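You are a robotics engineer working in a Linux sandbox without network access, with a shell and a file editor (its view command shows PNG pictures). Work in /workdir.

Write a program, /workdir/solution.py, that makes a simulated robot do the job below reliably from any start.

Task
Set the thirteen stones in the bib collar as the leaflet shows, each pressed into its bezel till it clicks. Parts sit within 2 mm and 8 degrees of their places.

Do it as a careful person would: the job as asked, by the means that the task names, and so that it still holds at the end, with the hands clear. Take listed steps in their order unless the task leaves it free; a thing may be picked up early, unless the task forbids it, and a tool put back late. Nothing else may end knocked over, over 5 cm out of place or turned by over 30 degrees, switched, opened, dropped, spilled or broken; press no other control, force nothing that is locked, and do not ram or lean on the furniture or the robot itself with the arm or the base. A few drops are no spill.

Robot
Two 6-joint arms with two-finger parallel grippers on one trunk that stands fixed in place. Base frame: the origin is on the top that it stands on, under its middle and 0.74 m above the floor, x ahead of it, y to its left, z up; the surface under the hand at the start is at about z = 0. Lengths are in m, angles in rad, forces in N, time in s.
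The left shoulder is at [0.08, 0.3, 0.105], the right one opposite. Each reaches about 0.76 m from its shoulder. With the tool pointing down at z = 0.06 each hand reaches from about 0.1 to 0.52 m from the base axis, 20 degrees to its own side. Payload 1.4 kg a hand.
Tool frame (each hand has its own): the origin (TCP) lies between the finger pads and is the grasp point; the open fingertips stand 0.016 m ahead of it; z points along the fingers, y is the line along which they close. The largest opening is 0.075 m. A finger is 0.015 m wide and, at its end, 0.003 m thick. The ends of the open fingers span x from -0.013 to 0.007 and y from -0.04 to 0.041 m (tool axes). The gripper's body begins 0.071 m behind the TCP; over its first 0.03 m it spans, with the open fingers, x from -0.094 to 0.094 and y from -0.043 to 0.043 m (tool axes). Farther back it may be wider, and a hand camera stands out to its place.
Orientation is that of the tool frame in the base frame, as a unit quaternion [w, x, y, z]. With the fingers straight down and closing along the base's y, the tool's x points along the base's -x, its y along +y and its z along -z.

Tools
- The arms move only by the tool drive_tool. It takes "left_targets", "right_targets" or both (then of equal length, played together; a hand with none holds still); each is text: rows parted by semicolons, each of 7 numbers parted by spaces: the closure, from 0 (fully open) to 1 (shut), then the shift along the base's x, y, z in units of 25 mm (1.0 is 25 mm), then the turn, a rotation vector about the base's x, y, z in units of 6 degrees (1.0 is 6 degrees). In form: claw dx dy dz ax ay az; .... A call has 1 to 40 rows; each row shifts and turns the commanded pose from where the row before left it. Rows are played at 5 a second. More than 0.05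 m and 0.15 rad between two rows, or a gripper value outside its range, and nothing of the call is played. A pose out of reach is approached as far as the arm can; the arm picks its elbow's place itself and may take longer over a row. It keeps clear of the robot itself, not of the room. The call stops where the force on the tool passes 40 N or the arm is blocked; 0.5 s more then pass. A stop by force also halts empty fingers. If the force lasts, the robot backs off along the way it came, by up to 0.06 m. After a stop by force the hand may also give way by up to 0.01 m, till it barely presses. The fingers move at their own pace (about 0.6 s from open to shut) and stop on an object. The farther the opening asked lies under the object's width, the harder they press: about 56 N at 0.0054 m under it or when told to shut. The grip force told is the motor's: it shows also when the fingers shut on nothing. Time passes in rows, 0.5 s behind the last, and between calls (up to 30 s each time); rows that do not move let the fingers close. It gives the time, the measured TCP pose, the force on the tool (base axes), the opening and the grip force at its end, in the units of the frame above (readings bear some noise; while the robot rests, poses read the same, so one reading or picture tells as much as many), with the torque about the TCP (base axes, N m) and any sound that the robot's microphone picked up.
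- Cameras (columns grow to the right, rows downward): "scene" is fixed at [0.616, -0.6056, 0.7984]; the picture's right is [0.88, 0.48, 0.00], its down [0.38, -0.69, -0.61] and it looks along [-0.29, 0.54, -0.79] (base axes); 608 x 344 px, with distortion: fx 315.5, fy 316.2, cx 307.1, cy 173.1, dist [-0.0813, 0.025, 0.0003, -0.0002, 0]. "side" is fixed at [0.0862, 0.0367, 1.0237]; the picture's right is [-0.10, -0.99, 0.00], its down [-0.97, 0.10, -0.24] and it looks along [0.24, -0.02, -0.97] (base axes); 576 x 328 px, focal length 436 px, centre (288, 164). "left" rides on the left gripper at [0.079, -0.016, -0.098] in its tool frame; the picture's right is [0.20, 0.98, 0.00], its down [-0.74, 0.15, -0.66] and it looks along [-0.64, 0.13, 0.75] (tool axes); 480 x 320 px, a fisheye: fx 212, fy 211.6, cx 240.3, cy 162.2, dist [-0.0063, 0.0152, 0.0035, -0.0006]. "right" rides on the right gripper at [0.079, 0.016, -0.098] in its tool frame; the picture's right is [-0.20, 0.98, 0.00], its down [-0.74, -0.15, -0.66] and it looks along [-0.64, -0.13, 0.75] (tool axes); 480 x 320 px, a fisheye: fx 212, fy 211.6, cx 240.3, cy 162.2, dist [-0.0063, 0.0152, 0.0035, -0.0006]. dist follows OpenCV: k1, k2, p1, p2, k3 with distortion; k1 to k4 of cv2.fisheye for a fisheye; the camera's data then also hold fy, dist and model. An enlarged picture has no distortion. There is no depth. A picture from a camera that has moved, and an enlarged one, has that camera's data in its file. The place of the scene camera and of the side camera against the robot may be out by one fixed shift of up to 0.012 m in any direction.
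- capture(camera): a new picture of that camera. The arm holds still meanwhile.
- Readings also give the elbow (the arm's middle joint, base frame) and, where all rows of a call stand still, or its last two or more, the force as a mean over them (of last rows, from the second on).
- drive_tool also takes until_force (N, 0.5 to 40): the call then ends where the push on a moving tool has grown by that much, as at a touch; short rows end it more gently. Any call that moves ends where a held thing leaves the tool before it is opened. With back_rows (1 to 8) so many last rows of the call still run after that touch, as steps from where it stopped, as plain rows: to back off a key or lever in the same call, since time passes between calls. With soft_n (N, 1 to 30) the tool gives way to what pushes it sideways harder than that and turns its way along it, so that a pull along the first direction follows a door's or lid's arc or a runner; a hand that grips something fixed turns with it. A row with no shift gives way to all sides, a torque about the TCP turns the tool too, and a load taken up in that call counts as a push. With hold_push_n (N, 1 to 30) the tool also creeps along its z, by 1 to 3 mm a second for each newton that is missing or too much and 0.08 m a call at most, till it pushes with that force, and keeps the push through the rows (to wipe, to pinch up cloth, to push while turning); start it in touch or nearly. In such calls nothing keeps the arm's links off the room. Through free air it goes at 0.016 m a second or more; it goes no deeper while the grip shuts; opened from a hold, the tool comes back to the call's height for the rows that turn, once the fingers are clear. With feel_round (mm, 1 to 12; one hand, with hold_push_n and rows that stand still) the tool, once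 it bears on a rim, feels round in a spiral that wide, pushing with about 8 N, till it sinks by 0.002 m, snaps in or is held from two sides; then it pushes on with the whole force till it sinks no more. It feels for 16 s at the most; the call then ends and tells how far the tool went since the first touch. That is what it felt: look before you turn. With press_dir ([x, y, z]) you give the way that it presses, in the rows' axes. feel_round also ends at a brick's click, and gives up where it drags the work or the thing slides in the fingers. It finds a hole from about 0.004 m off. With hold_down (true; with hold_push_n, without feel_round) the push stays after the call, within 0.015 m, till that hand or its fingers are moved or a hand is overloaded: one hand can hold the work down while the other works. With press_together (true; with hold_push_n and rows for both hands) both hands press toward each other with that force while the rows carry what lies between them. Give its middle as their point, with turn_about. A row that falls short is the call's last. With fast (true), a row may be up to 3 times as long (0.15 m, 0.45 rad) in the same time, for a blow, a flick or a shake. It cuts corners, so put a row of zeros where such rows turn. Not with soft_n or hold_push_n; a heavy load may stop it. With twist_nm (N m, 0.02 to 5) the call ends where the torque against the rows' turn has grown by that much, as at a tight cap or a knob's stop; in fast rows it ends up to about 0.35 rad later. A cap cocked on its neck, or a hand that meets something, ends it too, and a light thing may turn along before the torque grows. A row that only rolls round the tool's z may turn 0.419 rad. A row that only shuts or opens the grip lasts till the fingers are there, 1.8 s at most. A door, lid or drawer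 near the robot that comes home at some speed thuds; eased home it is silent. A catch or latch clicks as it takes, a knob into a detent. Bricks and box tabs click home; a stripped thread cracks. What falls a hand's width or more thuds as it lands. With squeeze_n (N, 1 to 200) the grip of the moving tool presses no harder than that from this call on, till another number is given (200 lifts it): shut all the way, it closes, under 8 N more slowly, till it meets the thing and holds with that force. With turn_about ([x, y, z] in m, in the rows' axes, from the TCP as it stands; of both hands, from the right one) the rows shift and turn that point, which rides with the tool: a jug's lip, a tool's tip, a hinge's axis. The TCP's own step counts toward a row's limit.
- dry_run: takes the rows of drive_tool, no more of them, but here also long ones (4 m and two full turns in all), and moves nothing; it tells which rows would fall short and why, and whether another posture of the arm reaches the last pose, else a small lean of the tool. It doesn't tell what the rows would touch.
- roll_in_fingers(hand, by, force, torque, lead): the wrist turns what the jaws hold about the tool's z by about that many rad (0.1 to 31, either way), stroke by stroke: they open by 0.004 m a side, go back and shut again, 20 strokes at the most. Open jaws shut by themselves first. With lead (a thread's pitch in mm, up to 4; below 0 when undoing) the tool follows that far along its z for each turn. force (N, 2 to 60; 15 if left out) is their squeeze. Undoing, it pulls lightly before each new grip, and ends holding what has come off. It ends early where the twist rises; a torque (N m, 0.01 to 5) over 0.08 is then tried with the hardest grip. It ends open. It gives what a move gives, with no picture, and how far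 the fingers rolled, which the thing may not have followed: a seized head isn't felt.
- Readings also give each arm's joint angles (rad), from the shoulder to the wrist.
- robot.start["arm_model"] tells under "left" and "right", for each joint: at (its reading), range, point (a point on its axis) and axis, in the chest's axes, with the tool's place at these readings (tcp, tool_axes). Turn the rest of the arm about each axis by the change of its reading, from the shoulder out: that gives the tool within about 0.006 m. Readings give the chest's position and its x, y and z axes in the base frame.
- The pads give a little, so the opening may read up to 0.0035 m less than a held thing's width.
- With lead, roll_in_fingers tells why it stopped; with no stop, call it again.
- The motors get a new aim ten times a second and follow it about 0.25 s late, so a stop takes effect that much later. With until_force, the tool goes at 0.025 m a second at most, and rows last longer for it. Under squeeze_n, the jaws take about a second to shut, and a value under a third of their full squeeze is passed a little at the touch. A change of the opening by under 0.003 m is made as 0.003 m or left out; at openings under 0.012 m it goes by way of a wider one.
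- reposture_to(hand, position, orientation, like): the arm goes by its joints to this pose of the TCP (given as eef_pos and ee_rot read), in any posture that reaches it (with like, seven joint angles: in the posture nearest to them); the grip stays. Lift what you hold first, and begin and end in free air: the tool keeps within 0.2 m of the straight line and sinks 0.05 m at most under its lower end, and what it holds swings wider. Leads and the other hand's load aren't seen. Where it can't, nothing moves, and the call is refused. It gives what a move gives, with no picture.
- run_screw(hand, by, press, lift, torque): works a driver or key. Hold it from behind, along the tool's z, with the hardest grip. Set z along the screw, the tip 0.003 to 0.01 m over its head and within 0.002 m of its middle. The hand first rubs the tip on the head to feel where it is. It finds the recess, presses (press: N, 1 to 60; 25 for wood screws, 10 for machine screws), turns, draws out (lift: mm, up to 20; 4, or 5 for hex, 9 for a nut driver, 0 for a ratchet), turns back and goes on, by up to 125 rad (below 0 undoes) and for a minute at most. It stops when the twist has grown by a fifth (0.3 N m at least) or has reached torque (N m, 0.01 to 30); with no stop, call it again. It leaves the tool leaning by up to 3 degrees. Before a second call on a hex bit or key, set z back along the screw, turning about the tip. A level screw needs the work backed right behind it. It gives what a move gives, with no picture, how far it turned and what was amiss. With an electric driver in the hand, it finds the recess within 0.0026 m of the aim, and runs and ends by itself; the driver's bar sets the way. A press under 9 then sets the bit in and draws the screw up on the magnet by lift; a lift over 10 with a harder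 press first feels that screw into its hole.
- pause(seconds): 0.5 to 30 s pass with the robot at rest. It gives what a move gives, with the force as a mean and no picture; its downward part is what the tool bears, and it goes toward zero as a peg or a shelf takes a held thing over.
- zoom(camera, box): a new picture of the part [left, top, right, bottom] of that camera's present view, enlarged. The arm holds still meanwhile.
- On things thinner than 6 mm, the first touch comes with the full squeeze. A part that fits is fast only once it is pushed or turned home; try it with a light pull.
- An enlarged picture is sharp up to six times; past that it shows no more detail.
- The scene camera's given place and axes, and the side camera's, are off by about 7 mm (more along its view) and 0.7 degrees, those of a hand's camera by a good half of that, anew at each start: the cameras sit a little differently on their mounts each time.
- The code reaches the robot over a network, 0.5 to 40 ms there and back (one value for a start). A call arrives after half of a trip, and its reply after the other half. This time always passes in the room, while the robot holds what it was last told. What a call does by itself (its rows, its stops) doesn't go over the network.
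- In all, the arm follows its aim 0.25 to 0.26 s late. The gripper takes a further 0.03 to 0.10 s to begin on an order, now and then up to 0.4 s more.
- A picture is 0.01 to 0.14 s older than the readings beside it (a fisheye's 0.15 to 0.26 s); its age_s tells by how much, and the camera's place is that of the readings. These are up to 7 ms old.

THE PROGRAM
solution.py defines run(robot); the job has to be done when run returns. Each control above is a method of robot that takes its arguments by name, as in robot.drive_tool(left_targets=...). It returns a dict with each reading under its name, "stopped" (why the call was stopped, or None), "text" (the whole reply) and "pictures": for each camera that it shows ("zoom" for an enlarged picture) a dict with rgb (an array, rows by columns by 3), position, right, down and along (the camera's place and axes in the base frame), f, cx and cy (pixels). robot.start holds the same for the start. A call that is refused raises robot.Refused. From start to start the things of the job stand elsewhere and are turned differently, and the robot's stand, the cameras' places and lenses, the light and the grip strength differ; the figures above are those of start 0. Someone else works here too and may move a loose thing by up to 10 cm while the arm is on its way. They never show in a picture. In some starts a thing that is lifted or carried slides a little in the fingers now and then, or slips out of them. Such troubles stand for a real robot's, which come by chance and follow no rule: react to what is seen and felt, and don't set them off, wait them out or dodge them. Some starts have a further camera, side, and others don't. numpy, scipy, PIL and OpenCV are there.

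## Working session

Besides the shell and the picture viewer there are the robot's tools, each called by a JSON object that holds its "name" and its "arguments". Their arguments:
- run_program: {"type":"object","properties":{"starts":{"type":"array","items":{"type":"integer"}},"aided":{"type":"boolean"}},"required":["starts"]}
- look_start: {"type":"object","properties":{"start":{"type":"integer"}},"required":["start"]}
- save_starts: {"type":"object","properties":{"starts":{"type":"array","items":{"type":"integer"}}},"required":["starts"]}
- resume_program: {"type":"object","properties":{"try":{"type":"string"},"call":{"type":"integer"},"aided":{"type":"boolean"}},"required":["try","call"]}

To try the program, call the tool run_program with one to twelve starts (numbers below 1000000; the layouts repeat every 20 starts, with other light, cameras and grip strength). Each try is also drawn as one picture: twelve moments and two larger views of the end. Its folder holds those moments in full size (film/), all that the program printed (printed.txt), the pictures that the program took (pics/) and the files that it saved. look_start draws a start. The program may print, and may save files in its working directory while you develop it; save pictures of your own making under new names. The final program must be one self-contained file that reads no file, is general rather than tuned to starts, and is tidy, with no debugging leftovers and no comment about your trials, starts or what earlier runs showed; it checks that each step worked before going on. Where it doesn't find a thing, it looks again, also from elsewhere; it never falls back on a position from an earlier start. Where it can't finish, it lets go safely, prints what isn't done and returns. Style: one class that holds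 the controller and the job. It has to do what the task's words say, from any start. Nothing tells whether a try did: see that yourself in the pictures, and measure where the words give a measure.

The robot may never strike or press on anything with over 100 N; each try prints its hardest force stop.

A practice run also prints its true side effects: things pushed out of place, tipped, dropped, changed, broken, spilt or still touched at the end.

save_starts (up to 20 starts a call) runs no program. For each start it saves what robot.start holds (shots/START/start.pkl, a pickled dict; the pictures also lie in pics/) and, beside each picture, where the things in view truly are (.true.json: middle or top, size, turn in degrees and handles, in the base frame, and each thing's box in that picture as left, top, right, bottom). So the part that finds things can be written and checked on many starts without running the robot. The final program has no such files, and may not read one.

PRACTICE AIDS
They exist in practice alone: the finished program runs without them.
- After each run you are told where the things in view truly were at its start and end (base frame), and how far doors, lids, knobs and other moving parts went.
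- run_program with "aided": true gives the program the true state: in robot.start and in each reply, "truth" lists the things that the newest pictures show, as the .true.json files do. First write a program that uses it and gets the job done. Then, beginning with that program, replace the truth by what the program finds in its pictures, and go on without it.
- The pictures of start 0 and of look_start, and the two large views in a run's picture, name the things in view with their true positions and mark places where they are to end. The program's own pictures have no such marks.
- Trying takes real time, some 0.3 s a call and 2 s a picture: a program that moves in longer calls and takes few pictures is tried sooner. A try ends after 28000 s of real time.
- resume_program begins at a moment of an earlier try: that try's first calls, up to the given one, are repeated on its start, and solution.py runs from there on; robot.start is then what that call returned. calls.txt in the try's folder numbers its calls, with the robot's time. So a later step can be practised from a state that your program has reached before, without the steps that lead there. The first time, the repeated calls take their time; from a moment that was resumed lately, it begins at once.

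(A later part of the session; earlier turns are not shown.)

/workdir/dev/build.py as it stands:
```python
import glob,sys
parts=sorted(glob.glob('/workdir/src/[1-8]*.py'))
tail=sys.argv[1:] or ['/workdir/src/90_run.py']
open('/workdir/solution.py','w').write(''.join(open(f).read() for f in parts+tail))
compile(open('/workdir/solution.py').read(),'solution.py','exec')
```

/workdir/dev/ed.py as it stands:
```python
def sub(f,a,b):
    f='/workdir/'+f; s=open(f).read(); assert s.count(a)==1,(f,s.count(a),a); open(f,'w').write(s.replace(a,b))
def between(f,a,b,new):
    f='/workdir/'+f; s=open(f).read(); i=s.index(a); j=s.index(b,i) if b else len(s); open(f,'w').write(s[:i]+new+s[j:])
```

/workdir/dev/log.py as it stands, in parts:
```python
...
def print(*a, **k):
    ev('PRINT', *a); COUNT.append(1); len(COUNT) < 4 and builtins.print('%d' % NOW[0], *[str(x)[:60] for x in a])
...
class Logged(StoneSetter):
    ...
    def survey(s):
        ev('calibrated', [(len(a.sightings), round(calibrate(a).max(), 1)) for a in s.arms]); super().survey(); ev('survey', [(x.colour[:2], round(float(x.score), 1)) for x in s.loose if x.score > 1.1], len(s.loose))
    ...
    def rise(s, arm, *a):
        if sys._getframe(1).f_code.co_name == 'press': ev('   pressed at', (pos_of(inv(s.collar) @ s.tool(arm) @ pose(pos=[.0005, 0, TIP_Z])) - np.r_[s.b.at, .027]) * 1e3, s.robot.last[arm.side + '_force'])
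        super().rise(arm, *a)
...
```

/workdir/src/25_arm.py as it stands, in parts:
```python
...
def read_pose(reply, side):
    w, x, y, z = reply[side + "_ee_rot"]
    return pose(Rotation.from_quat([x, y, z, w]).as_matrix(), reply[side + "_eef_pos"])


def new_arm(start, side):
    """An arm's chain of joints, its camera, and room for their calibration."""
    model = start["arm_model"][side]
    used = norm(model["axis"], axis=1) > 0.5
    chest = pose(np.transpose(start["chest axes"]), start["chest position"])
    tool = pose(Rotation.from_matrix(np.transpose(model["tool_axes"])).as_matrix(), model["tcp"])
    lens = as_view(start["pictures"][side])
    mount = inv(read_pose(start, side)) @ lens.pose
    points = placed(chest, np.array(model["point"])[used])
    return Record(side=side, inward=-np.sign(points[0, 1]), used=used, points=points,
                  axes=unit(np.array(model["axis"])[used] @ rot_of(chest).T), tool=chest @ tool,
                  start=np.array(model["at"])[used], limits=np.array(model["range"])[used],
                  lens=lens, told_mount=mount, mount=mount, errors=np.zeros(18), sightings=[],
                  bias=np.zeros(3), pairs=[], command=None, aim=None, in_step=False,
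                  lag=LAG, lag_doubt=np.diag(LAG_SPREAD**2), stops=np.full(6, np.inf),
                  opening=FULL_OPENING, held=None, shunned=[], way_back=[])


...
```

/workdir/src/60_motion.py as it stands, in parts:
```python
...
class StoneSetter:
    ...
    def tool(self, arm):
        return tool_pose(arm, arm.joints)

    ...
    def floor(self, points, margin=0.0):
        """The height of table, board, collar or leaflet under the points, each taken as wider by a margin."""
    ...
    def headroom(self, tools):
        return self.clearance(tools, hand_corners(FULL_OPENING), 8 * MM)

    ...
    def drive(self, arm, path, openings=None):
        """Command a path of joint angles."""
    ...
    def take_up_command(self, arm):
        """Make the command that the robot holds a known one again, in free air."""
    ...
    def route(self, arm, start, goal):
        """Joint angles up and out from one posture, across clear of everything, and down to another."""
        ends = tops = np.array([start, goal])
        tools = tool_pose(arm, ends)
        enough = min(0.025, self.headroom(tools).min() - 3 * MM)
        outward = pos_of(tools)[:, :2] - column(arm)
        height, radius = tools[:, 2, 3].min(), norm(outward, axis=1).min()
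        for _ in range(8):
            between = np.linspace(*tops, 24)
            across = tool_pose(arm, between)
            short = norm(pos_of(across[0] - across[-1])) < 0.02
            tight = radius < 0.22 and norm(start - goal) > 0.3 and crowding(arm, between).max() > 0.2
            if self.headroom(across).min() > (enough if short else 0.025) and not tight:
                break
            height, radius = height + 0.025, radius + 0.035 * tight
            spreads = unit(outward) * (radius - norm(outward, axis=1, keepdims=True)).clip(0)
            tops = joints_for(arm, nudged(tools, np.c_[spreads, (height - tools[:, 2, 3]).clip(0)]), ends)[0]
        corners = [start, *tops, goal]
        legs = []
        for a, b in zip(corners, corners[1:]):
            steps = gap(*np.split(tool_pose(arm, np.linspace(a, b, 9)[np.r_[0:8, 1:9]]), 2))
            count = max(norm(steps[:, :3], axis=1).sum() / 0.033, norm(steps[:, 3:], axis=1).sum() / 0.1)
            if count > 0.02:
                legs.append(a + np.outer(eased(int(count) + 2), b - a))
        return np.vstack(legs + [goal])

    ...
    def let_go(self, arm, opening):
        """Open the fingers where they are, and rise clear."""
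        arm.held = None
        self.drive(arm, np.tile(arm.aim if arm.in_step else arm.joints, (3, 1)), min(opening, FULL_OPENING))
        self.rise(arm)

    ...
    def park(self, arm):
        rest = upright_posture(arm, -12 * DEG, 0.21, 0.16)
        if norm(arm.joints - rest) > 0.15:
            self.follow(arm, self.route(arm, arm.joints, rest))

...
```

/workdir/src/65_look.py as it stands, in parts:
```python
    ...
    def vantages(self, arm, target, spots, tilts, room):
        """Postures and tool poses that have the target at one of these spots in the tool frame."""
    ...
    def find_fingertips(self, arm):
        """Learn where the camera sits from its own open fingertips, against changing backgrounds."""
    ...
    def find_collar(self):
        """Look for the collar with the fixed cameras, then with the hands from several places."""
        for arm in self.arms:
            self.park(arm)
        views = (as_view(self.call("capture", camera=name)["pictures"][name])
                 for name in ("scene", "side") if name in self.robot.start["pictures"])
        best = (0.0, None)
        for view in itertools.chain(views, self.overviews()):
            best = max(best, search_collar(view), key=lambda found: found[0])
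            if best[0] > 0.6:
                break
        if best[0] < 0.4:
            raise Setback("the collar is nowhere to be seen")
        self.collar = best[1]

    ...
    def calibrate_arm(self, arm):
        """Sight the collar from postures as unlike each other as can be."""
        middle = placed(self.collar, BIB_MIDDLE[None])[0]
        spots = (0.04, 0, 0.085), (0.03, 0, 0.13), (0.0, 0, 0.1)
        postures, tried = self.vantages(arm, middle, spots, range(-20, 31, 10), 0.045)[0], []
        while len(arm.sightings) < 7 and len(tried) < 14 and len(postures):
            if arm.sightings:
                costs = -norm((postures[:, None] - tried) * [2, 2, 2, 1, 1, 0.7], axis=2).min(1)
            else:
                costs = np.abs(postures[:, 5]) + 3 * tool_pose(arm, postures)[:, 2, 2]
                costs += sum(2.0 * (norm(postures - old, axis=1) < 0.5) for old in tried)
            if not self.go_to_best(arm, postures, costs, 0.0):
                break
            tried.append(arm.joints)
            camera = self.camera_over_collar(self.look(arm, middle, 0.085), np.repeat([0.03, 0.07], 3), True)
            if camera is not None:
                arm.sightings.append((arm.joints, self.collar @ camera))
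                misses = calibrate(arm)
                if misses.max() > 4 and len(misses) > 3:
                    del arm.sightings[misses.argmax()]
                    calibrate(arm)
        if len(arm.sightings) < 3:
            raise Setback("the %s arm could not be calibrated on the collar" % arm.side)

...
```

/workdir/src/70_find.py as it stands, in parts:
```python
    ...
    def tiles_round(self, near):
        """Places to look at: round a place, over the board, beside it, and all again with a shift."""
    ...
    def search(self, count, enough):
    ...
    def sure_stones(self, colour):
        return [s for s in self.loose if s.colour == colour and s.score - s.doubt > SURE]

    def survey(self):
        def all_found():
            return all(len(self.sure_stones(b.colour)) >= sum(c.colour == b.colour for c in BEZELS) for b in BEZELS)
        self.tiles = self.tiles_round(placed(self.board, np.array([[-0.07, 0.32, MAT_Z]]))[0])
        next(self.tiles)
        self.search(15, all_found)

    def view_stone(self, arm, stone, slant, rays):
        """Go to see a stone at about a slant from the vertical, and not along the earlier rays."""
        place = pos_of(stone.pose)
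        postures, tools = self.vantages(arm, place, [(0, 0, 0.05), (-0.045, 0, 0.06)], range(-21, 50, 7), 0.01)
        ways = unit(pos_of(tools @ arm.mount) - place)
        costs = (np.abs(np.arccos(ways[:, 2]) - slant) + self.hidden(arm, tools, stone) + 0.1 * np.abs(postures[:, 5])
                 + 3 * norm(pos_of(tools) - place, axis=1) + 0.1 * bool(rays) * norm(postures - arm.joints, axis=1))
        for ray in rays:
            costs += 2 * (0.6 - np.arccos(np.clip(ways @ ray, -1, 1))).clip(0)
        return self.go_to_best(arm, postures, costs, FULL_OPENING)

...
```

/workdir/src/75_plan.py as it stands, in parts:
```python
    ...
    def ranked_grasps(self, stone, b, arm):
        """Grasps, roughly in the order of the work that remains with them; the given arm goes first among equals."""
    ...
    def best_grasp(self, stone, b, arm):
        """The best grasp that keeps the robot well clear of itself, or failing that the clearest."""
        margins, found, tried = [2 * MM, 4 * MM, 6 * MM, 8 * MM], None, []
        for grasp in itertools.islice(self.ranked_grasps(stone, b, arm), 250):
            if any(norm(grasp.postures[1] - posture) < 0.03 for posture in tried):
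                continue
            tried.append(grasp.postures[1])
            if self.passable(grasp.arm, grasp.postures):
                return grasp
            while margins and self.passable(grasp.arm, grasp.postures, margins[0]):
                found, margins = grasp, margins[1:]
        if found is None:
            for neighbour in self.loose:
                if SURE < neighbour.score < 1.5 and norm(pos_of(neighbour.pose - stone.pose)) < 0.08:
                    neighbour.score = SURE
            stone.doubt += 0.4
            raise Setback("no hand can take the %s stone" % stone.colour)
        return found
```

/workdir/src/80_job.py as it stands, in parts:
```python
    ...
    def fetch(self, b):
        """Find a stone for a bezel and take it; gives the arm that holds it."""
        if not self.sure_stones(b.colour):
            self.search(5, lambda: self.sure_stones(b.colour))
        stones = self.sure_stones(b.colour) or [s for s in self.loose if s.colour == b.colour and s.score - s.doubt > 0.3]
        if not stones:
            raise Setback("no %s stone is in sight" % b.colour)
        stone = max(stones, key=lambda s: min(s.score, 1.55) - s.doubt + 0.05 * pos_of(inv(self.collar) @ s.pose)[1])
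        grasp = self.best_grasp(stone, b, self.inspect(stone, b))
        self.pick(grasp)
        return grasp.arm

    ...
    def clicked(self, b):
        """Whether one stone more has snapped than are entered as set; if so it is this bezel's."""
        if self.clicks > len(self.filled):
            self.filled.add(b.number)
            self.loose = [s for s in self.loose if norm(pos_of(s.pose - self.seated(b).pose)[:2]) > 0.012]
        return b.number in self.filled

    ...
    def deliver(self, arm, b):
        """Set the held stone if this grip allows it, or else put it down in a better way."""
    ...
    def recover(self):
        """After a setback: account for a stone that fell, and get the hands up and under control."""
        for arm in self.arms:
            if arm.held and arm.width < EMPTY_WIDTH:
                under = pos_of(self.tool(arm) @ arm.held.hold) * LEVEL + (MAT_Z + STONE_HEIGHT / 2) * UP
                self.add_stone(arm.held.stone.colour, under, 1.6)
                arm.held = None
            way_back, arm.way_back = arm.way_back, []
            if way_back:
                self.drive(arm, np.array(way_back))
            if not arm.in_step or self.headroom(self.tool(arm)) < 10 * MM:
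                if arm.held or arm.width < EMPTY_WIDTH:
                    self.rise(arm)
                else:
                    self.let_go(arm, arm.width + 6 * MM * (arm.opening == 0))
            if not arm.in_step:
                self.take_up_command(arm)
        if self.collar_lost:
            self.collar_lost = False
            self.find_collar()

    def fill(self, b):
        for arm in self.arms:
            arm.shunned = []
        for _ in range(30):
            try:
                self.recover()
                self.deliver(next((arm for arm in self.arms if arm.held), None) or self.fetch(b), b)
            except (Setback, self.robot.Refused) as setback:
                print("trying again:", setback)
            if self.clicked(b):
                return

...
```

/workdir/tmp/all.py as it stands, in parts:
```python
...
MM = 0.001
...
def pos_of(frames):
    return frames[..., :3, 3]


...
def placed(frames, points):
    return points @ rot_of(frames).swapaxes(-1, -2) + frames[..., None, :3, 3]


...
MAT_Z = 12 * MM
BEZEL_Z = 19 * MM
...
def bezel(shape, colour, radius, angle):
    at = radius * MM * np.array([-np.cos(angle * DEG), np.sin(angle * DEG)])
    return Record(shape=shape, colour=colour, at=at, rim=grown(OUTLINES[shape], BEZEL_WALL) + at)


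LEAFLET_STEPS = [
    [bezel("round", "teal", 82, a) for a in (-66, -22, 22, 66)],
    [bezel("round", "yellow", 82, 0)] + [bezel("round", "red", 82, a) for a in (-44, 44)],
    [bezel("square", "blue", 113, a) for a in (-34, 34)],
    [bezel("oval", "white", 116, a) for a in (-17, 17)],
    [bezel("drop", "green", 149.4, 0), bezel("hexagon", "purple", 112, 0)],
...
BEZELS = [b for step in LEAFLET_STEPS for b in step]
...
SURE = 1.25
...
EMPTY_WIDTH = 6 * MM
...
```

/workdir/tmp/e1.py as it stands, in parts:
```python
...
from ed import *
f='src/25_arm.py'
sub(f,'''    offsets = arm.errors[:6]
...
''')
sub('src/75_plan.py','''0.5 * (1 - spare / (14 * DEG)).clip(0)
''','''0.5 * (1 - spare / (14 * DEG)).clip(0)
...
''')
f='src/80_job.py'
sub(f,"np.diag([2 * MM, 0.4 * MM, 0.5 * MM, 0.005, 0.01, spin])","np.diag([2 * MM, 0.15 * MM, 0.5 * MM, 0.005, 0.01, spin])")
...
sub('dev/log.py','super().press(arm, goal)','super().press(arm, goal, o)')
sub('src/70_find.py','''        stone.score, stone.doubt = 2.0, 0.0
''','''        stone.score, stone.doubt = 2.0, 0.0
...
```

```bash
cd /workdir; grep -v dry_run runs/028_start13/events.txt | cut -c1-130 | sed -n '2,30p'
```

```text
602 0 ===== 12 purple
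611 954  inspect [ 143.  -304.8    6. ] tilt 0 worth [0.89] 
792 971    margin 0.002 right [ -8. -29. 151.  60.  90.  23.]
802 971  pick right deep tilt -24 w 22.4 level True cost 1.42 [-16.   1. 139.  65.  84.  13.]
805 978    touch 1 1.8 [-0.6  0.1  1.1  0.1  0.2 -0.1] [3.0, -0.7, 10.5]
807 981    settle 1 [ 0.4  0.1  0.3 -0.  -0.2  0.1]
809 984   picked w 20.7 sup [0.76, 0.86] off [-0.2  0.  -0.4]
811 988  put right [ 342.5 -274.1   32.1] tool -24 stone 0
813 990    touch 1 1.8 [-0.5 -0.5  1.1 -0.2 -0.2 -0.2] [1.2, -1.1, 4.3]
822 1000  inspect [ 341.5 -270.2   18. ] tilt 0 worth [0.88] 
823 1000  pick right seating tilt 0 w 19.4 level True cost 0.01 [ 11.  17. 106.  58.  90. -20.]
826 1007    touch 1 1.1 [ 0.3  0.4  0.4  0.2  0.  -0. ] [2.5, 0.1, 8.4]
828 1009    settle 1 [-0.3  0.6  0.7 -0.2 -0.   0.1]
830 1013   picked w 18.0 sup [0.91, 0.76] off [-0.   0.  -0.7]
833 1016   hold [-0.1 -0.1 -0.   0.  -0.1 -0.1] [0.77] w 18.0
834 1016   collar [0.84] [ 0.4  0.1  0.1 -0.1  0.2 -0. ] miss [-0.2 -0.5 22.8] 
836 1018   collar [0.77] [ 0.  -0.  -0.1 -0.1  0.2 -0. ] miss [0.1 0.3 0.5] 
840 1025 heard drive_tool snap [-0.2, 0.6, 0.5] [-0.4, 0.1, 17.6]
840 1025    pressed at [ 0.5 -0.1 -1.2] [-0.4, 0.1, 17.6]
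841 1026   press True 3
```

```bash
cd /workdir; cat > tmp/e.py <<'E'
exec(open('/workdir/dev/ed.py').read())
sub('src/75_plan.py',"self.ranked_grasps(stone, b, arm), 250)","self.ranked_grasps(stone, b, arm), 700)")
J='src/80_job.py'
sub(J,"""        stone = max(stones, key=lambda s: min(s.score, 1.55) - s.doubt + 0.05 * pos_of(inv(self.collar) @ s.pose)[1])
""","""        stone = max(stones, key=lambda s: min(s.score, 1.55) - s.doubt + 0.05 * pos_of(inv(self.collar) @ s.pose)[1]
                    + (s.score > SURE and self.floor(pos_of(s.pose), 0.01) == BEZEL_Z))
""")
between(J,"    def fill(self, b):",None,'''    def persist(self, step, tries):
        """Do a step, beginning it anew after each setback; tells whether it went through."""
        for _ in range(tries):
            try:
                self.recover()
                step()
                return True
            except (Setback, self.robot.Refused) as setback:
                print("trying again:", setback)
        return False

    def holder(self):
        return next((arm for arm in self.arms if arm.held), None)

    def fill(self, b):
        """Bring a stone to a bezel, in as many grips as it takes, taking stock anew if that drags on."""
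        for arm in self.arms:
            arm.shunned = []
        for attempt in range(1, 33):
            self.persist(lambda: self.clicked(b) or self.deliver(self.holder() or self.fetch(b), b), 1)
            if self.clicked(b):
                return
            if attempt % 11 == 0:
                self.persist(lambda: self.lay_aside(b), 3)
                self.persist(self.survey, 2)
        self.persist(lambda: self.lay_aside(b), 3)

    def lay_aside(self, b):
        arm = self.holder()
        if arm:
            arm.held.seating = False
            self.deliver(arm, b)

    def stand_clear(self):
        for arm in self.arms:
            self.park(arm)

    def run(self):
        if self.persist(self.prepare, 4):
            self.persist(self.survey, 3)
            for step in LEAFLET_STEPS:
                for b in sorted(step, key=lambda b: -b.at[1]):
                    self.fill(b)
                if any(b.number not in self.filled for b in step):
                    break
        self.persist(self.stand_clear, 4)
        missing = ["%s %s" % (b.colour, b.shape) for b in BEZELS if b.number not in self.filled]
        print("not set: " + ", ".join(missing) if missing else "all thirteen stones clicked home")
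''')
L='src/65_look.py'
sub(L,"""        for arm in self.arms:
            self.park(arm)
        views""","""        self.stand_clear()
        views""")
sub(L,"""        for arm in self.arms:
            self.take_up_command(arm)
        for arm in self.arms:
            self.find_fingertips(arm)
""","""        for arm in self.arms:
            if not arm.sightings:
                self.find_fingertips(arm)
""")
F='src/70_find.py'
between(F,"    def survey(self):","    def view_stone",'''    def survey(self):
        """Look over the board till a stone is known for each empty bezel."""
        wanted = [b.colour for b in BEZELS if b.number not in self.filled]
        self.loose, self.tiles = [], self.tiles_round(placed(self.board, np.array([[-0.07, 0.32, MAT_Z]]))[0])
        next(self.tiles)
        self.search(15, lambda: all(len(self.sure_stones(colour)) >= wanted.count(colour) for colour in wanted))

''')
between(J,"            way_back, arm.way_back","        if self.collar_lost:","""            way_back, arm.way_back = arm.way_back, []
            if way_back:
                self.drive(arm, np.array(way_back))
            if self.board is not None and self.headroom(self.tool(arm)) < 10 * MM:
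                if arm.held or arm.width < EMPTY_WIDTH:
                    self.rise(arm)
                else:
                    self.let_go(arm, arm.width + 6 * MM * (arm.opening == 0))
            if not arm.in_step:
                self.take_up_command(arm)
""")
sub(J,"if self.board is not None and self.headroom","if self.headroom")
E
python3 tmp/e.py; python3 dev/build.py dev/log.py; sed -n '/def recover/,/def persist/p' src/80_job.py
```

```text
    def recover(self):
        """After a setback: account for a stone that fell, and get the hands up and under control."""
        for arm in self.arms:
            if arm.held and arm.width < EMPTY_WIDTH:
                under = pos_of(self.tool(arm) @ arm.held.hold) * LEVEL + (MAT_Z + STONE_HEIGHT / 2) * UP
                self.add_stone(arm.held.stone.colour, under, 1.6)
                arm.held = None
            way_back, arm.way_back = arm.way_back, []
            if way_back:
                self.drive(arm, np.array(way_back))
            if self.headroom(self.tool(arm)) < 10 * MM:
                if arm.held or arm.width < EMPTY_WIDTH:
                    self.rise(arm)
                else:
                    self.let_go(arm, arm.width + 6 * MM * (arm.opening == 0))
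            if not arm.in_step:
                self.take_up_command(arm)
        if self.collar_lost:
            self.collar_lost = False
            self.find_collar()

    def persist(self, step, tries):
```

```bash
cd /workdir; cat > tmp/e.py <<'E'
exec(open('/workdir/dev/ed.py').read())
sub('src/25_arm.py',"command=None, aim=None","command=read_pose(start, side), aim=None")
sub('src/65_look.py',"""        postures, tried = self.vantages(arm, middle, spots, range(-20, 31, 10), 0.045)[0], []
""","""        postures = self.vantages(arm, middle, spots, range(-20, 31, 10), 0.045)[0]
        tried = [joints for joints, _ in arm.sightings]
""")
E
python3 tmp/e.py; python3 dev/build.py dev/log.py
```

```text
(no output)
```

{"name": "run_program", "arguments": {"starts": [0,3,7,10,11,12,14,16], "aided": true}}

```text
start 0: the program ran to its end; ended at 792 s after 534 calls; force stops 0; side effects: none; picture: runs/029_start0/film.png
truly, at the start (base frame, m): teal round stone middle [0.339, 0.033, 0.018], turned 84.0 degrees; teal round stone middle [0.47, 0.092, 0.018], turned -165.0 degrees; teal round stone middle [0.403, -0.281, 0.018], turned -62.0 degrees; teal round stone middle [0.306, 0.18, 0.018], turned 71.0 degrees; red round stone middle [0.46, -0.436, 0.018], turned 40.0 degrees; red round stone middle [0.486, -0.327, 0.018], turned 35.0 degrees; yellow round stone middle [0.4, 0.078, 0.018], turned -85.0 degrees; purple hexagon stone middle [0.309, -0.419, 0.018], turned -68.0 degrees; green drop stone middle [0.2, -0.154, 0.006], turned -64.0 degrees; white oval stone middle [0.405, 0.184, 0.018], turned 110.0 degrees; white oval stone middle [0.199, 0.064, 0.006], turned 153.0 degrees; blue square stone middle [0.392, -0.434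, 0.018], turned -70.0 degrees; blue square stone middle [0.197, -0.214, 0.006], turned 62.0 degrees; beige project board middle [0.365, -0.12, 0.009], turned -90.0 degrees; bib collar middle [0.378, -0.12, 0.015], turned -90.0 degrees; leaflet middle [0.633, -0.123, 0.133], turned -90.0 degrees
truly, at the end (base frame, m): teal round stone middle [0.348, -0.15, 0.021], turned -22.0 degrees; teal round stone middle [0.348, -0.089, 0.021], turned -180.0 degrees; teal round stone middle [0.39, -0.195, 0.021], turned -49.0 degrees; teal round stone middle [0.391, -0.045, 0.021], turned 169.0 degrees; red round stone middle [0.365, -0.177, 0.021], turned 8.0 degrees; red round stone middle [0.365, -0.063, 0.021], turned 16.0 degrees; yellow round stone middle [0.342, -0.12, 0.021], turned 167.0 degrees; purple hexagon stone middle [0.312, -0.12, 0.021], turned -30.0 degrees; green drop stone middle [0.278, -0.119, 0.021], turned -88.0 degrees; white oval stone middle [0.313, -0.086, 0.021], turned 88.0 degrees; white oval stone middle [0.313, -0.153, 0.021], turned 89.0 degrees; blue square stone middle [0.33, -0.183, 0.021], turned -89.0 degrees; blue square stone middle [0.33, -0.056, 0.021], turned -90.0 degrees; bib collar middle [0.375, -0.12, 0.015], turned -90.0 degrees; beige project board middle [0.365, -0.12, 0.009], turned -90.0 degrees; leaflet middle [0.633, -0.123, 0.133], turned -90.0 degrees
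534 all thirteen stones clicked home
set 13 clock 792 real 996 prints 1

start 3: the program ran to its end; ended at 793 s after 533 calls; force stops 0; side effects: none; picture: runs/029_start3/film.png
truly, at the start (base frame, m): teal round stone middle [0.443, 0.066, 0.018], turned 156.0 degrees; teal round stone middle [0.358, -0.266, 0.018], turned 92.0 degrees; teal round stone middle [0.411, -0.253, 0.018], turned -167.0 degrees; teal round stone middle [0.287, 0.004, 0.018], turned 79.0 degrees; red round stone middle [0.352, -0.376, 0.018], turned 23.0 degrees; red round stone middle [0.401, -0.326, 0.018], turned 124.0 degrees; yellow round stone middle [0.381, 0.095, 0.018], turned 48.0 degrees; purple hexagon stone middle [0.308, -0.452, 0.018], turned -169.0 degrees; green drop stone middle [0.227, 0.159, 0.018], turned 45.0 degrees; white oval stone middle [0.391, 0.169, 0.018], turned -117.0 degrees; white oval stone middle [0.28, 0.159, 0.018], turned 115.0 degrees; blue square stone middle [0.421, -0.414, 0.018], turned 36.0 degrees; blue square stone middle [0.202, -0.16, 0.01], turned -89.0 degrees; beige project board middle [0.365, -0.12, 0.009], turned -90.0 degrees; bib collar middle [0.378, -0.12, 0.015], turned -90.0 degrees; leaflet middle [0.623, -0.12, 0.133], turned -90.0 degrees
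truly, at the end (base frame, m): teal round stone middle [0.392, -0.042, 0.021], turned 156.0 degrees; teal round stone middle [0.391, -0.192, 0.021], turned 101.0 degrees; teal round stone middle [0.348, -0.148, 0.021], turned -141.0 degrees; teal round stone middle [0.349, -0.086, 0.021], turned 69.0 degrees; red round stone middle [0.365, -0.174, 0.021], turned 72.0 degrees; red round stone middle [0.366, -0.06, 0.021], turned 176.0 degrees; yellow round stone middle [0.342, -0.117, 0.021], turned 92.0 degrees; purple hexagon stone middle [0.312, -0.117, 0.021], turned -90.0 degrees; green drop stone middle [0.278, -0.116, 0.021], turned -88.0 degrees; white oval stone middle [0.314, -0.083, 0.021], turned -87.0 degrees; white oval stone middle [0.313, -0.151, 0.021], turned 89.0 degrees; blue square stone middle [0.33, -0.18, 0.021], turned 90.0 degrees; blue square stone middle [0.331, -0.054, 0.021], turned 179.0 degrees; bib collar middle [0.376, -0.117, 0.015], turned -90.0 degrees; beige project board middle [0.365, -0.12, 0.009], turned -90.0 degrees; leaflet middle [0.623, -0.12, 0.133], turned -90.0 degrees
533 all thirteen stones clicked home
set 13 clock 793 real 994 prints 1

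start 7: the program ran to its end; ended at 760 s after 504 calls; force stops 0; side effects: none; picture: runs/029_start7/film.png
truly, at the start (base frame, m): teal round stone middle [0.467, 0.153, 0.018], turned -27.0 degrees; teal round stone middle [0.394, 0.195, 0.018], turned -55.0 degrees; teal round stone middle [0.435, -0.186, 0.018], turned 89.0 degrees; teal round stone middle [0.268, 0.284, 0.018], turned 145.0 degrees; red round stone middle [0.445, -0.316, 0.018], turned -91.0 degrees; red round stone middle [0.45, 0.099, 0.018], turned 124.0 degrees; yellow round stone middle [0.334, 0.142, 0.018], turned -94.0 degrees; purple hexagon stone middle [0.242, -0.231, 0.018], turned 147.0 degrees; green drop stone middle [0.236, 0.216, 0.018], turned 79.0 degrees; white oval stone middle [0.337, 0.316, 0.018], turned 159.0 degrees; white oval stone middle [0.303, 0.235, 0.018], turned 109.0 degrees; blue square stone middle [0.386, -0.32, 0.018], turned 113.0 degrees; blue square stone middle [0.121, -0.056, 0.006], turned -18.0 degrees; beige project board middle [0.365, -0.02, 0.009], turned -90.0 degrees; bib collar middle [0.378, -0.02, 0.015], turned -90.0 degrees; leaflet middle [0.634, -0.028, 0.133], turned -89.0 degrees
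truly, at the end (base frame, m): teal round stone middle [0.345, 0.008, 0.021], turned -73.0 degrees; teal round stone middle [0.393, -0.096, 0.021], turned 179.0 degrees; teal round stone middle [0.348, -0.054, 0.021], turned 148.0 degrees; teal round stone middle [0.385, 0.054, 0.021], turned -176.0 degrees; red round stone middle [0.366, -0.079, 0.021], turned -49.0 degrees; red round stone middle [0.36, 0.035, 0.021], turned 59.0 degrees; yellow round stone middle [0.34, -0.023, 0.021], turned -37.0 degrees; purple hexagon stone middle [0.31, -0.025, 0.021], turned 153.0 degrees; green drop stone middle [0.276, -0.027, 0.021], turned -86.0 degrees; white oval stone middle [0.309, 0.009, 0.021], turned 94.0 degrees; white oval stone middle [0.313, -0.059, 0.021], turned 95.0 degrees; blue square stone middle [0.332, -0.087, 0.021], turned 93.0 degrees; blue square stone middle [0.325, 0.039, 0.021], turned 93.0 degrees; bib collar middle [0.374, -0.022, 0.015], turned -87.0 degrees; beige project board middle [0.365, -0.02, 0.009], turned -90.0 degrees
146 trying again: the teal stone is not where it was
504 all thirteen stones clicked home
set 13 clock 760 real 941 prints 2

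start 10: the program ran to its end; ended at 888 s after 558 calls; force stops 0; side effects: none; picture: runs/029_start10/film.png
truly, at the start (base frame, m): teal round stone middle [0.364, 0.097, 0.018], turned -151.0 degrees; teal round stone middle [0.396, 0.189, 0.018], turned 33.0 degrees; teal round stone middle [0.38, -0.213, 0.018], turned -153.0 degrees; teal round stone middle [0.291, 0.285, 0.018], turned 119.0 degrees; red round stone middle [0.409, -0.274, 0.018], turned 161.0 degrees; red round stone middle [0.426, -0.192, 0.018], turned -147.0 degrees; yellow round stone middle [0.459, 0.156, 0.018], turned -138.0 degrees; purple hexagon stone middle [0.098, -0.072, 0.006], turned -11.0 degrees; green drop stone middle [0.208, 0.164, 0.014], turned -80.0 degrees; white oval stone middle [0.459, 0.216, 0.018], turned 88.0 degrees; white oval stone middle [0.192, -0.133, 0.006], turned 23.0 degrees; blue square stone middle [0.326, -0.304, 0.018], turned 88.0 degrees; blue square stone middle [0.244, -0.22, 0.018], turned 23.0 degrees; beige project board middle [0.365, -0.02, 0.009], turned -90.0 degrees; bib collar middle [0.378, -0.02, 0.015], turned -90.0 degrees; leaflet middle [0.628, 0.003, 0.133], turned -89.0 degrees
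truly, at the end (base frame, m): teal round stone middle [0.348, -0.051, 0.021], turned 133.0 degrees; teal round stone middle [0.347, 0.011, 0.021], turned 3.0 degrees; teal round stone middle [0.391, -0.094, 0.021], turned 132.0 degrees; teal round stone middle [0.389, 0.055, 0.021], turned 71.0 degrees; red round stone middle [0.365, -0.077, 0.021], turned 144.0 degrees; red round stone middle [0.364, 0.037, 0.021], turned -147.0 degrees; yellow round stone middle [0.342, -0.02, 0.021], turned -157.0 degrees; purple hexagon stone middle [0.312, -0.02, 0.021], turned -90.0 degrees; green drop stone middle [0.278, -0.021, 0.021], turned -92.0 degrees; white oval stone middle [0.312, 0.014, 0.021], turned 94.0 degrees; white oval stone middle [0.313, -0.054, 0.021], turned -89.0 degrees; blue square stone middle [0.331, -0.083, 0.021], turned 92.0 degrees; blue square stone middle [0.329, 0.043, 0.021], turned 91.0 degrees; bib collar middle [0.375, -0.02, 0.015], turned -89.0 degrees; beige project board middle [0.365, -0.02, 0.009], turned -90.0 degrees
558 all thirteen stones clicked home
set 13 clock 888 real 1080 prints 1

start 11: the program ran to its end; ended at 1030 s after 669 calls; force stops 0; side effects: none; picture: runs/029_start11/film.png
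truly, at the start (base frame, m): teal round stone middle [0.49, 0.13, 0.018], turned -142.0 degrees; teal round stone middle [0.34, 0.168, 0.018], turned -116.0 degrees; teal round stone middle [0.402, -0.247, 0.018], turned 75.0 degrees; teal round stone middle [0.187, -0.026, 0.007], turned 81.0 degrees; red round stone middle [0.433, -0.377, 0.006], turned -81.0 degrees; red round stone middle [0.359, -0.192, 0.018], turned 103.0 degrees; yellow round stone middle [0.371, 0.207, 0.018], turned -93.0 degrees; purple hexagon stone middle [0.207, -0.223, 0.011], turned 90.0 degrees; green drop stone middle [0.298, 0.301, 0.018], turned -98.0 degrees; white oval stone middle [0.41, 0.268, 0.018], turned -165.0 degrees; white oval stone middle [0.23, 0.152, 0.018], turned -111.0 degrees; blue square stone middle [0.363, -0.378, 0.006], turned -63.0 degrees; blue square stone middle [0.235, -0.175, 0.018], turned -52.0 degrees; beige project board middle [0.365, -0.02, 0.009], turned -90.0 degrees; bib collar middle [0.378, -0.02, 0.015], turned -90.0 degrees; leaflet middle [0.623, -0.02, 0.133], turned -90.0 degrees
truly, at the end (base frame, m): teal round stone middle [0.351, 0.011, 0.021], turned -7.0 degrees; teal round stone middle [0.394, 0.055, 0.021], turned -56.0 degrees; teal round stone middle [0.351, -0.051, 0.021], turned 120.0 degrees; teal round stone middle [0.393, -0.095, 0.021], turned 152.0 degrees; red round stone middle [0.368, -0.077, 0.021], turned 10.0 degrees; red round stone middle [0.368, 0.037, 0.021], turned -122.0 degrees; yellow round stone middle [0.345, -0.02, 0.021], turned 147.0 degrees; purple hexagon stone middle [0.315, -0.02, 0.021], turned 30.0 degrees; green drop stone middle [0.281, -0.02, 0.021], turned -92.0 degrees; white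 oval stone middle [0.316, 0.014, 0.021], turned -88.0 degrees; white oval stone middle [0.316, -0.054, 0.021], turned -88.0 degrees; blue square stone middle [0.333, -0.083, 0.021], turned 1.0 degrees; blue square stone middle [0.334, 0.043, 0.021], turned -90.0 degrees; bib collar middle [0.379, -0.02, 0.015], turned -90.0 degrees; beige project board middle [0.365, -0.02, 0.009], turned -90.0 degrees
217 trying again: no teal stone is in sight
233 trying again: the left arm fell short
255 trying again: no teal stone is in sight
set 13 clock 1030 real 1217 prints 7

start 12: the program ran to its end; ended at 836 s after 546 calls; force stops 0; side effects: none; picture: runs/029_start12/film.png
truly, at the start (base frame, m): teal round stone middle [0.388, 0.167, 0.018], turned 180.0 degrees; teal round stone middle [0.422, 0.188, 0.018], turned 108.0 degrees; teal round stone middle [0.497, -0.095, 0.018], turned -149.0 degrees; teal round stone middle [0.258, 0.208, 0.018], turned 172.0 degrees; red round stone middle [0.413, -0.21, 0.018], turned -117.0 degrees; red round stone middle [0.481, 0.163, 0.018], turned 61.0 degrees; yellow round stone middle [0.461, 0.255, 0.018], turned -134.0 degrees; purple hexagon stone middle [0.208, -0.08, 0.012], turned -109.0 degrees; green drop stone middle [0.263, -0.148, 0.018], turned 92.0 degrees; white oval stone middle [0.355, 0.325, 0.018], turned -3.0 degrees; white oval stone middle [0.199, 0.205, 0.006], turned -15.0 degrees; blue square stone middle [0.462, -0.221, 0.018], turned 152.0 degrees; blue square stone middle [0.26, -0.246, 0.018], turned -88.0 degrees; beige project board middle [0.365, 0.03, 0.009], turned -90.0 degrees; bib collar middle [0.378, 0.03, 0.015], turned -90.0 degrees; leaflet middle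 [0.634, -0.009, 0.133], turned -90.0 degrees
truly, at the end (base frame, m): teal round stone middle [0.349, 0.0, 0.021], turned -142.0 degrees; teal round stone middle [0.35, 0.061, 0.021], turned 88.0 degrees; teal round stone middle [0.39, -0.046, 0.021], turned 133.0 degrees; teal round stone middle [0.394, 0.104, 0.021], turned 167.0 degrees; red round stone middle [0.365, -0.027, 0.021], turned -88.0 degrees; red round stone middle [0.368, 0.087, 0.021], turned 133.0 degrees; yellow round stone middle [0.343, 0.03, 0.021], turned -171.0 degrees; purple hexagon stone middle [0.313, 0.031, 0.021], turned 28.0 degrees; green drop stone middle [0.279, 0.032, 0.021], turned -90.0 degrees; white oval stone middle [0.315, 0.065, 0.021], turned -90.0 degrees; white oval stone middle [0.314, -0.003, 0.021], turned -91.0 degrees; blue square stone middle [0.333, 0.094, 0.021], turned 180.0 degrees; blue square stone middle [0.33, -0.032, 0.021], turned -1.0 degrees; bib collar middle [0.377, 0.03, 0.015], turned -91.0 degrees; beige project board middle [0.365, 0.03, 0.009], turned -90.0 degrees
263 trying again: the yellow stone is not where it was
266 trying again: the yellow stone is not where it was
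546 all thirteen stones clicked home
set 13 clock 836 real 1051 prints 3

start 14: the program ran to its end; ended at 756 s after 501 calls; force stops 0; side effects: none; picture: runs/029_start14/film.png
truly, at the start (base frame, m): teal round stone middle [0.298, 0.131, 0.018], turned 166.0 degrees; teal round stone middle [0.321, -0.191, 0.018], turned -180.0 degrees; teal round stone middle [0.342, -0.229, 0.018], turned -150.0 degrees; teal round stone middle [0.226, 0.284, 0.008], turned 1.0 degrees; red round stone middle [0.362, -0.345, 0.018], turned -141.0 degrees; red round stone middle [0.288, -0.299, 0.018], turned -54.0 degrees; yellow round stone middle [0.361, 0.129, 0.018], turned -70.0 degrees; purple hexagon stone middle [0.213, -0.26, 0.018], turned -74.0 degrees; green drop stone middle [0.207, 0.159, 0.018], turned 6.0 degrees; white oval stone middle [0.324, 0.226, 0.018], turned 37.0 degrees; white oval stone middle [0.261, 0.123, 0.018], turned -139.0 degrees; blue square stone middle [0.342, -0.311, 0.018], turned -78.0 degrees; blue square stone middle [0.267, -0.342, 0.018], turned 75.0 degrees; beige project board middle [0.315, -0.07, 0.009], turned -90.0 degrees; bib collar middle [0.328, -0.07, 0.015], turned -90.0 degrees; leaflet middle [0.573, -0.07, 0.133], turned -90.0 degrees
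truly, at the end (base frame, m): teal round stone middle [0.341, 0.006, 0.021], turned -153.0 degrees; teal round stone middle [0.298, -0.1, 0.021], turned -155.0 degrees; teal round stone middle [0.34, -0.144, 0.021], turned -126.0 degrees; teal round stone middle [0.298, -0.038, 0.021], turned -176.0 degrees; red round stone middle [0.315, -0.126, 0.021], turned -90.0 degrees; red round stone middle [0.315, -0.012, 0.021], turned 0.0 degrees; yellow round stone middle [0.292, -0.069, 0.021], turned 164.0 degrees; purple hexagon stone middle [0.262, -0.069, 0.021], turned 30.0 degrees; green drop stone middle [0.228, -0.069, 0.021], turned -90.0 degrees; white oval stone middle [0.263, -0.035, 0.021], turned 92.0 degrees; white oval stone middle [0.263, -0.103, 0.021], turned -88.0 degrees; blue square stone middle [0.28, -0.006, 0.021], turned 0.0 degrees; blue square stone middle [0.28, -0.132, 0.021], turned 90.0 degrees; bib collar middle [0.325, -0.069, 0.015], turned -90.0 degrees; beige project board middle [0.315, -0.07, 0.009], turned -90.0 degrees; leaflet middle [0.573, -0.07, 0.133], turned -90.0 degrees
307 trying again: the red stone is not where it was
501 all thirteen stones clicked home
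set 13 clock 756 real 931 prints 2

start 16: the program ran to its end; ended at 948 s after 615 calls; force stops 0; side effects: none; picture: runs/029_start16/film.png
truly, at the start (base frame, m): teal round stone middle [0.474, 0.071, 0.018], turned -137.0 degrees; teal round stone middle [0.474, 0.001, 0.018], turned -99.0 degrees; teal round stone middle [0.324, -0.259, 0.018], turned 140.0 degrees; teal round stone middle [0.219, 0.062, 0.018], turned -133.0 degrees; red round stone middle [0.355, -0.48, 0.006], turned -163.0 degrees; red round stone middle [0.434, -0.335, 0.018], turned -66.0 degrees; yellow round stone middle [0.439, 0.062, 0.018], turned -38.0 degrees; purple hexagon stone middle [0.189, -0.297, 0.006], turned 127.0 degrees; green drop stone middle [0.293, 0.176, 0.018], turned 144.0 degrees; white oval stone middle [0.474, 0.141, 0.018], turned -102.0 degrees; white oval stone middle [0.312, 0.126, 0.018], turned 47.0 degrees; blue square stone middle [0.411, -0.417, 0.018], turned -51.0 degrees; blue square stone middle [0.196, -0.132, 0.006], turned -154.0 degrees; beige project board middle [0.365, -0.12, 0.009], turned -90.0 degrees; bib collar middle [0.378, -0.12, 0.015], turned -90.0 degrees; leaflet middle [0.634, -0.119, 0.133], turned -89.0 degrees
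truly, at the end (base frame, m): teal round stone middle [0.397, -0.046, 0.021], turned -153.0 degrees; teal round stone middle [0.353, -0.151, 0.021], turned 16.0 degrees; teal round stone middle [0.395, -0.196, 0.021], turned 152.0 degrees; teal round stone middle [0.354, -0.09, 0.021], turned -177.0 degrees; red round stone middle [0.37, -0.178, 0.021], turned -104.0 degrees; red round stone middle [0.371, -0.064, 0.021], turned -24.0 degrees; yellow round stone middle [0.347, -0.121, 0.021], turned -87.0 degrees; purple hexagon stone middle [0.317, -0.12, 0.021], turned -30.0 degrees; green drop stone middle [0.283, -0.12, 0.021], turned -88.0 degrees; white oval stone middle [0.318, -0.154, 0.021], turned -92.0 degrees; white oval stone middle [0.319, -0.086, 0.021], turned 94.0 degrees; blue square stone middle [0.335, -0.184, 0.021], turned 0.0 degrees; blue square stone middle [0.336, -0.057, 0.021], turned -91.0 degrees; bib collar middle [0.381, -0.121, 0.015], turned -91.0 degrees; beige project board middle [0.365, -0.12, 0.009], turned -90.0 degrees; leaflet middle [0.634, -0.119, 0.133], turned -89.0 degrees
430 trying again: no hand can get a view of the white stone
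615 all thirteen stones clicked home
set 13 clock 948 real 1165 prints 2
```

```bash
cd /workdir; ls src dev runs; wc -l src/* solution.py
```

```text
dev:
base.py
build.py
d1.py
d2.py
d4.py
d5.py
e1.py
e2.py
e3.py
e4.py
e5.py
e6.py
e7.py
e8.py
ed.py
lib.py
log.py
res.py

runs:
002_start1
003_start1
004_start0
005_start11
005_start2
005_start6
006_start6
007_start1
007_start10
007_start14
007_start17
007_start2
007_start3
008_start10
008_start17
008_start5
008_start6
009_start5
009_start7
010_start5
011_start1
011_start12
011_start9
012_start1
012_start9
013_start0
013_start19
013_start4
013_start6
014_start1
014_start10
014_start11
014_start13
014_start14
014_start16
014_start2
014_start3
014_start4
014_start6
015_start1
015_start5
016_start5
017_start5
018_start5
019_start5
021_start2
021_start5
022_start5
023_start1
023_start13
023_start2
023_start3
023_start4
023_start6
024_start13
025_start13
026_start13
027_start13
028_start13
029_start0
029_start10
029_start11
029_start12
029_start14
029_start16
029_start3
029_start7

src:
10_head.py
20_parts.py
25_arm.py
30_pics.py
40_collar.py
45_stone.py
50_grasp.py
60_motion.py
65_look.py
70_find.py
75_plan.py
80_job.py
90_run.py
   121 src/10_head.py
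    77 src/20_parts.py
   211 src/25_arm.py
   136 src/30_pics.py
   112 src/40_collar.py
   211 src/45_stone.py
    56 src/50_grasp.py
   262 src/60_motion.py
   105 src/65_look.py
   108 src/70_find.py
   110 src/75_plan.py
   220 src/80_job.py
     4 src/90_run.py
  1833 solution.py
  3566 total
```

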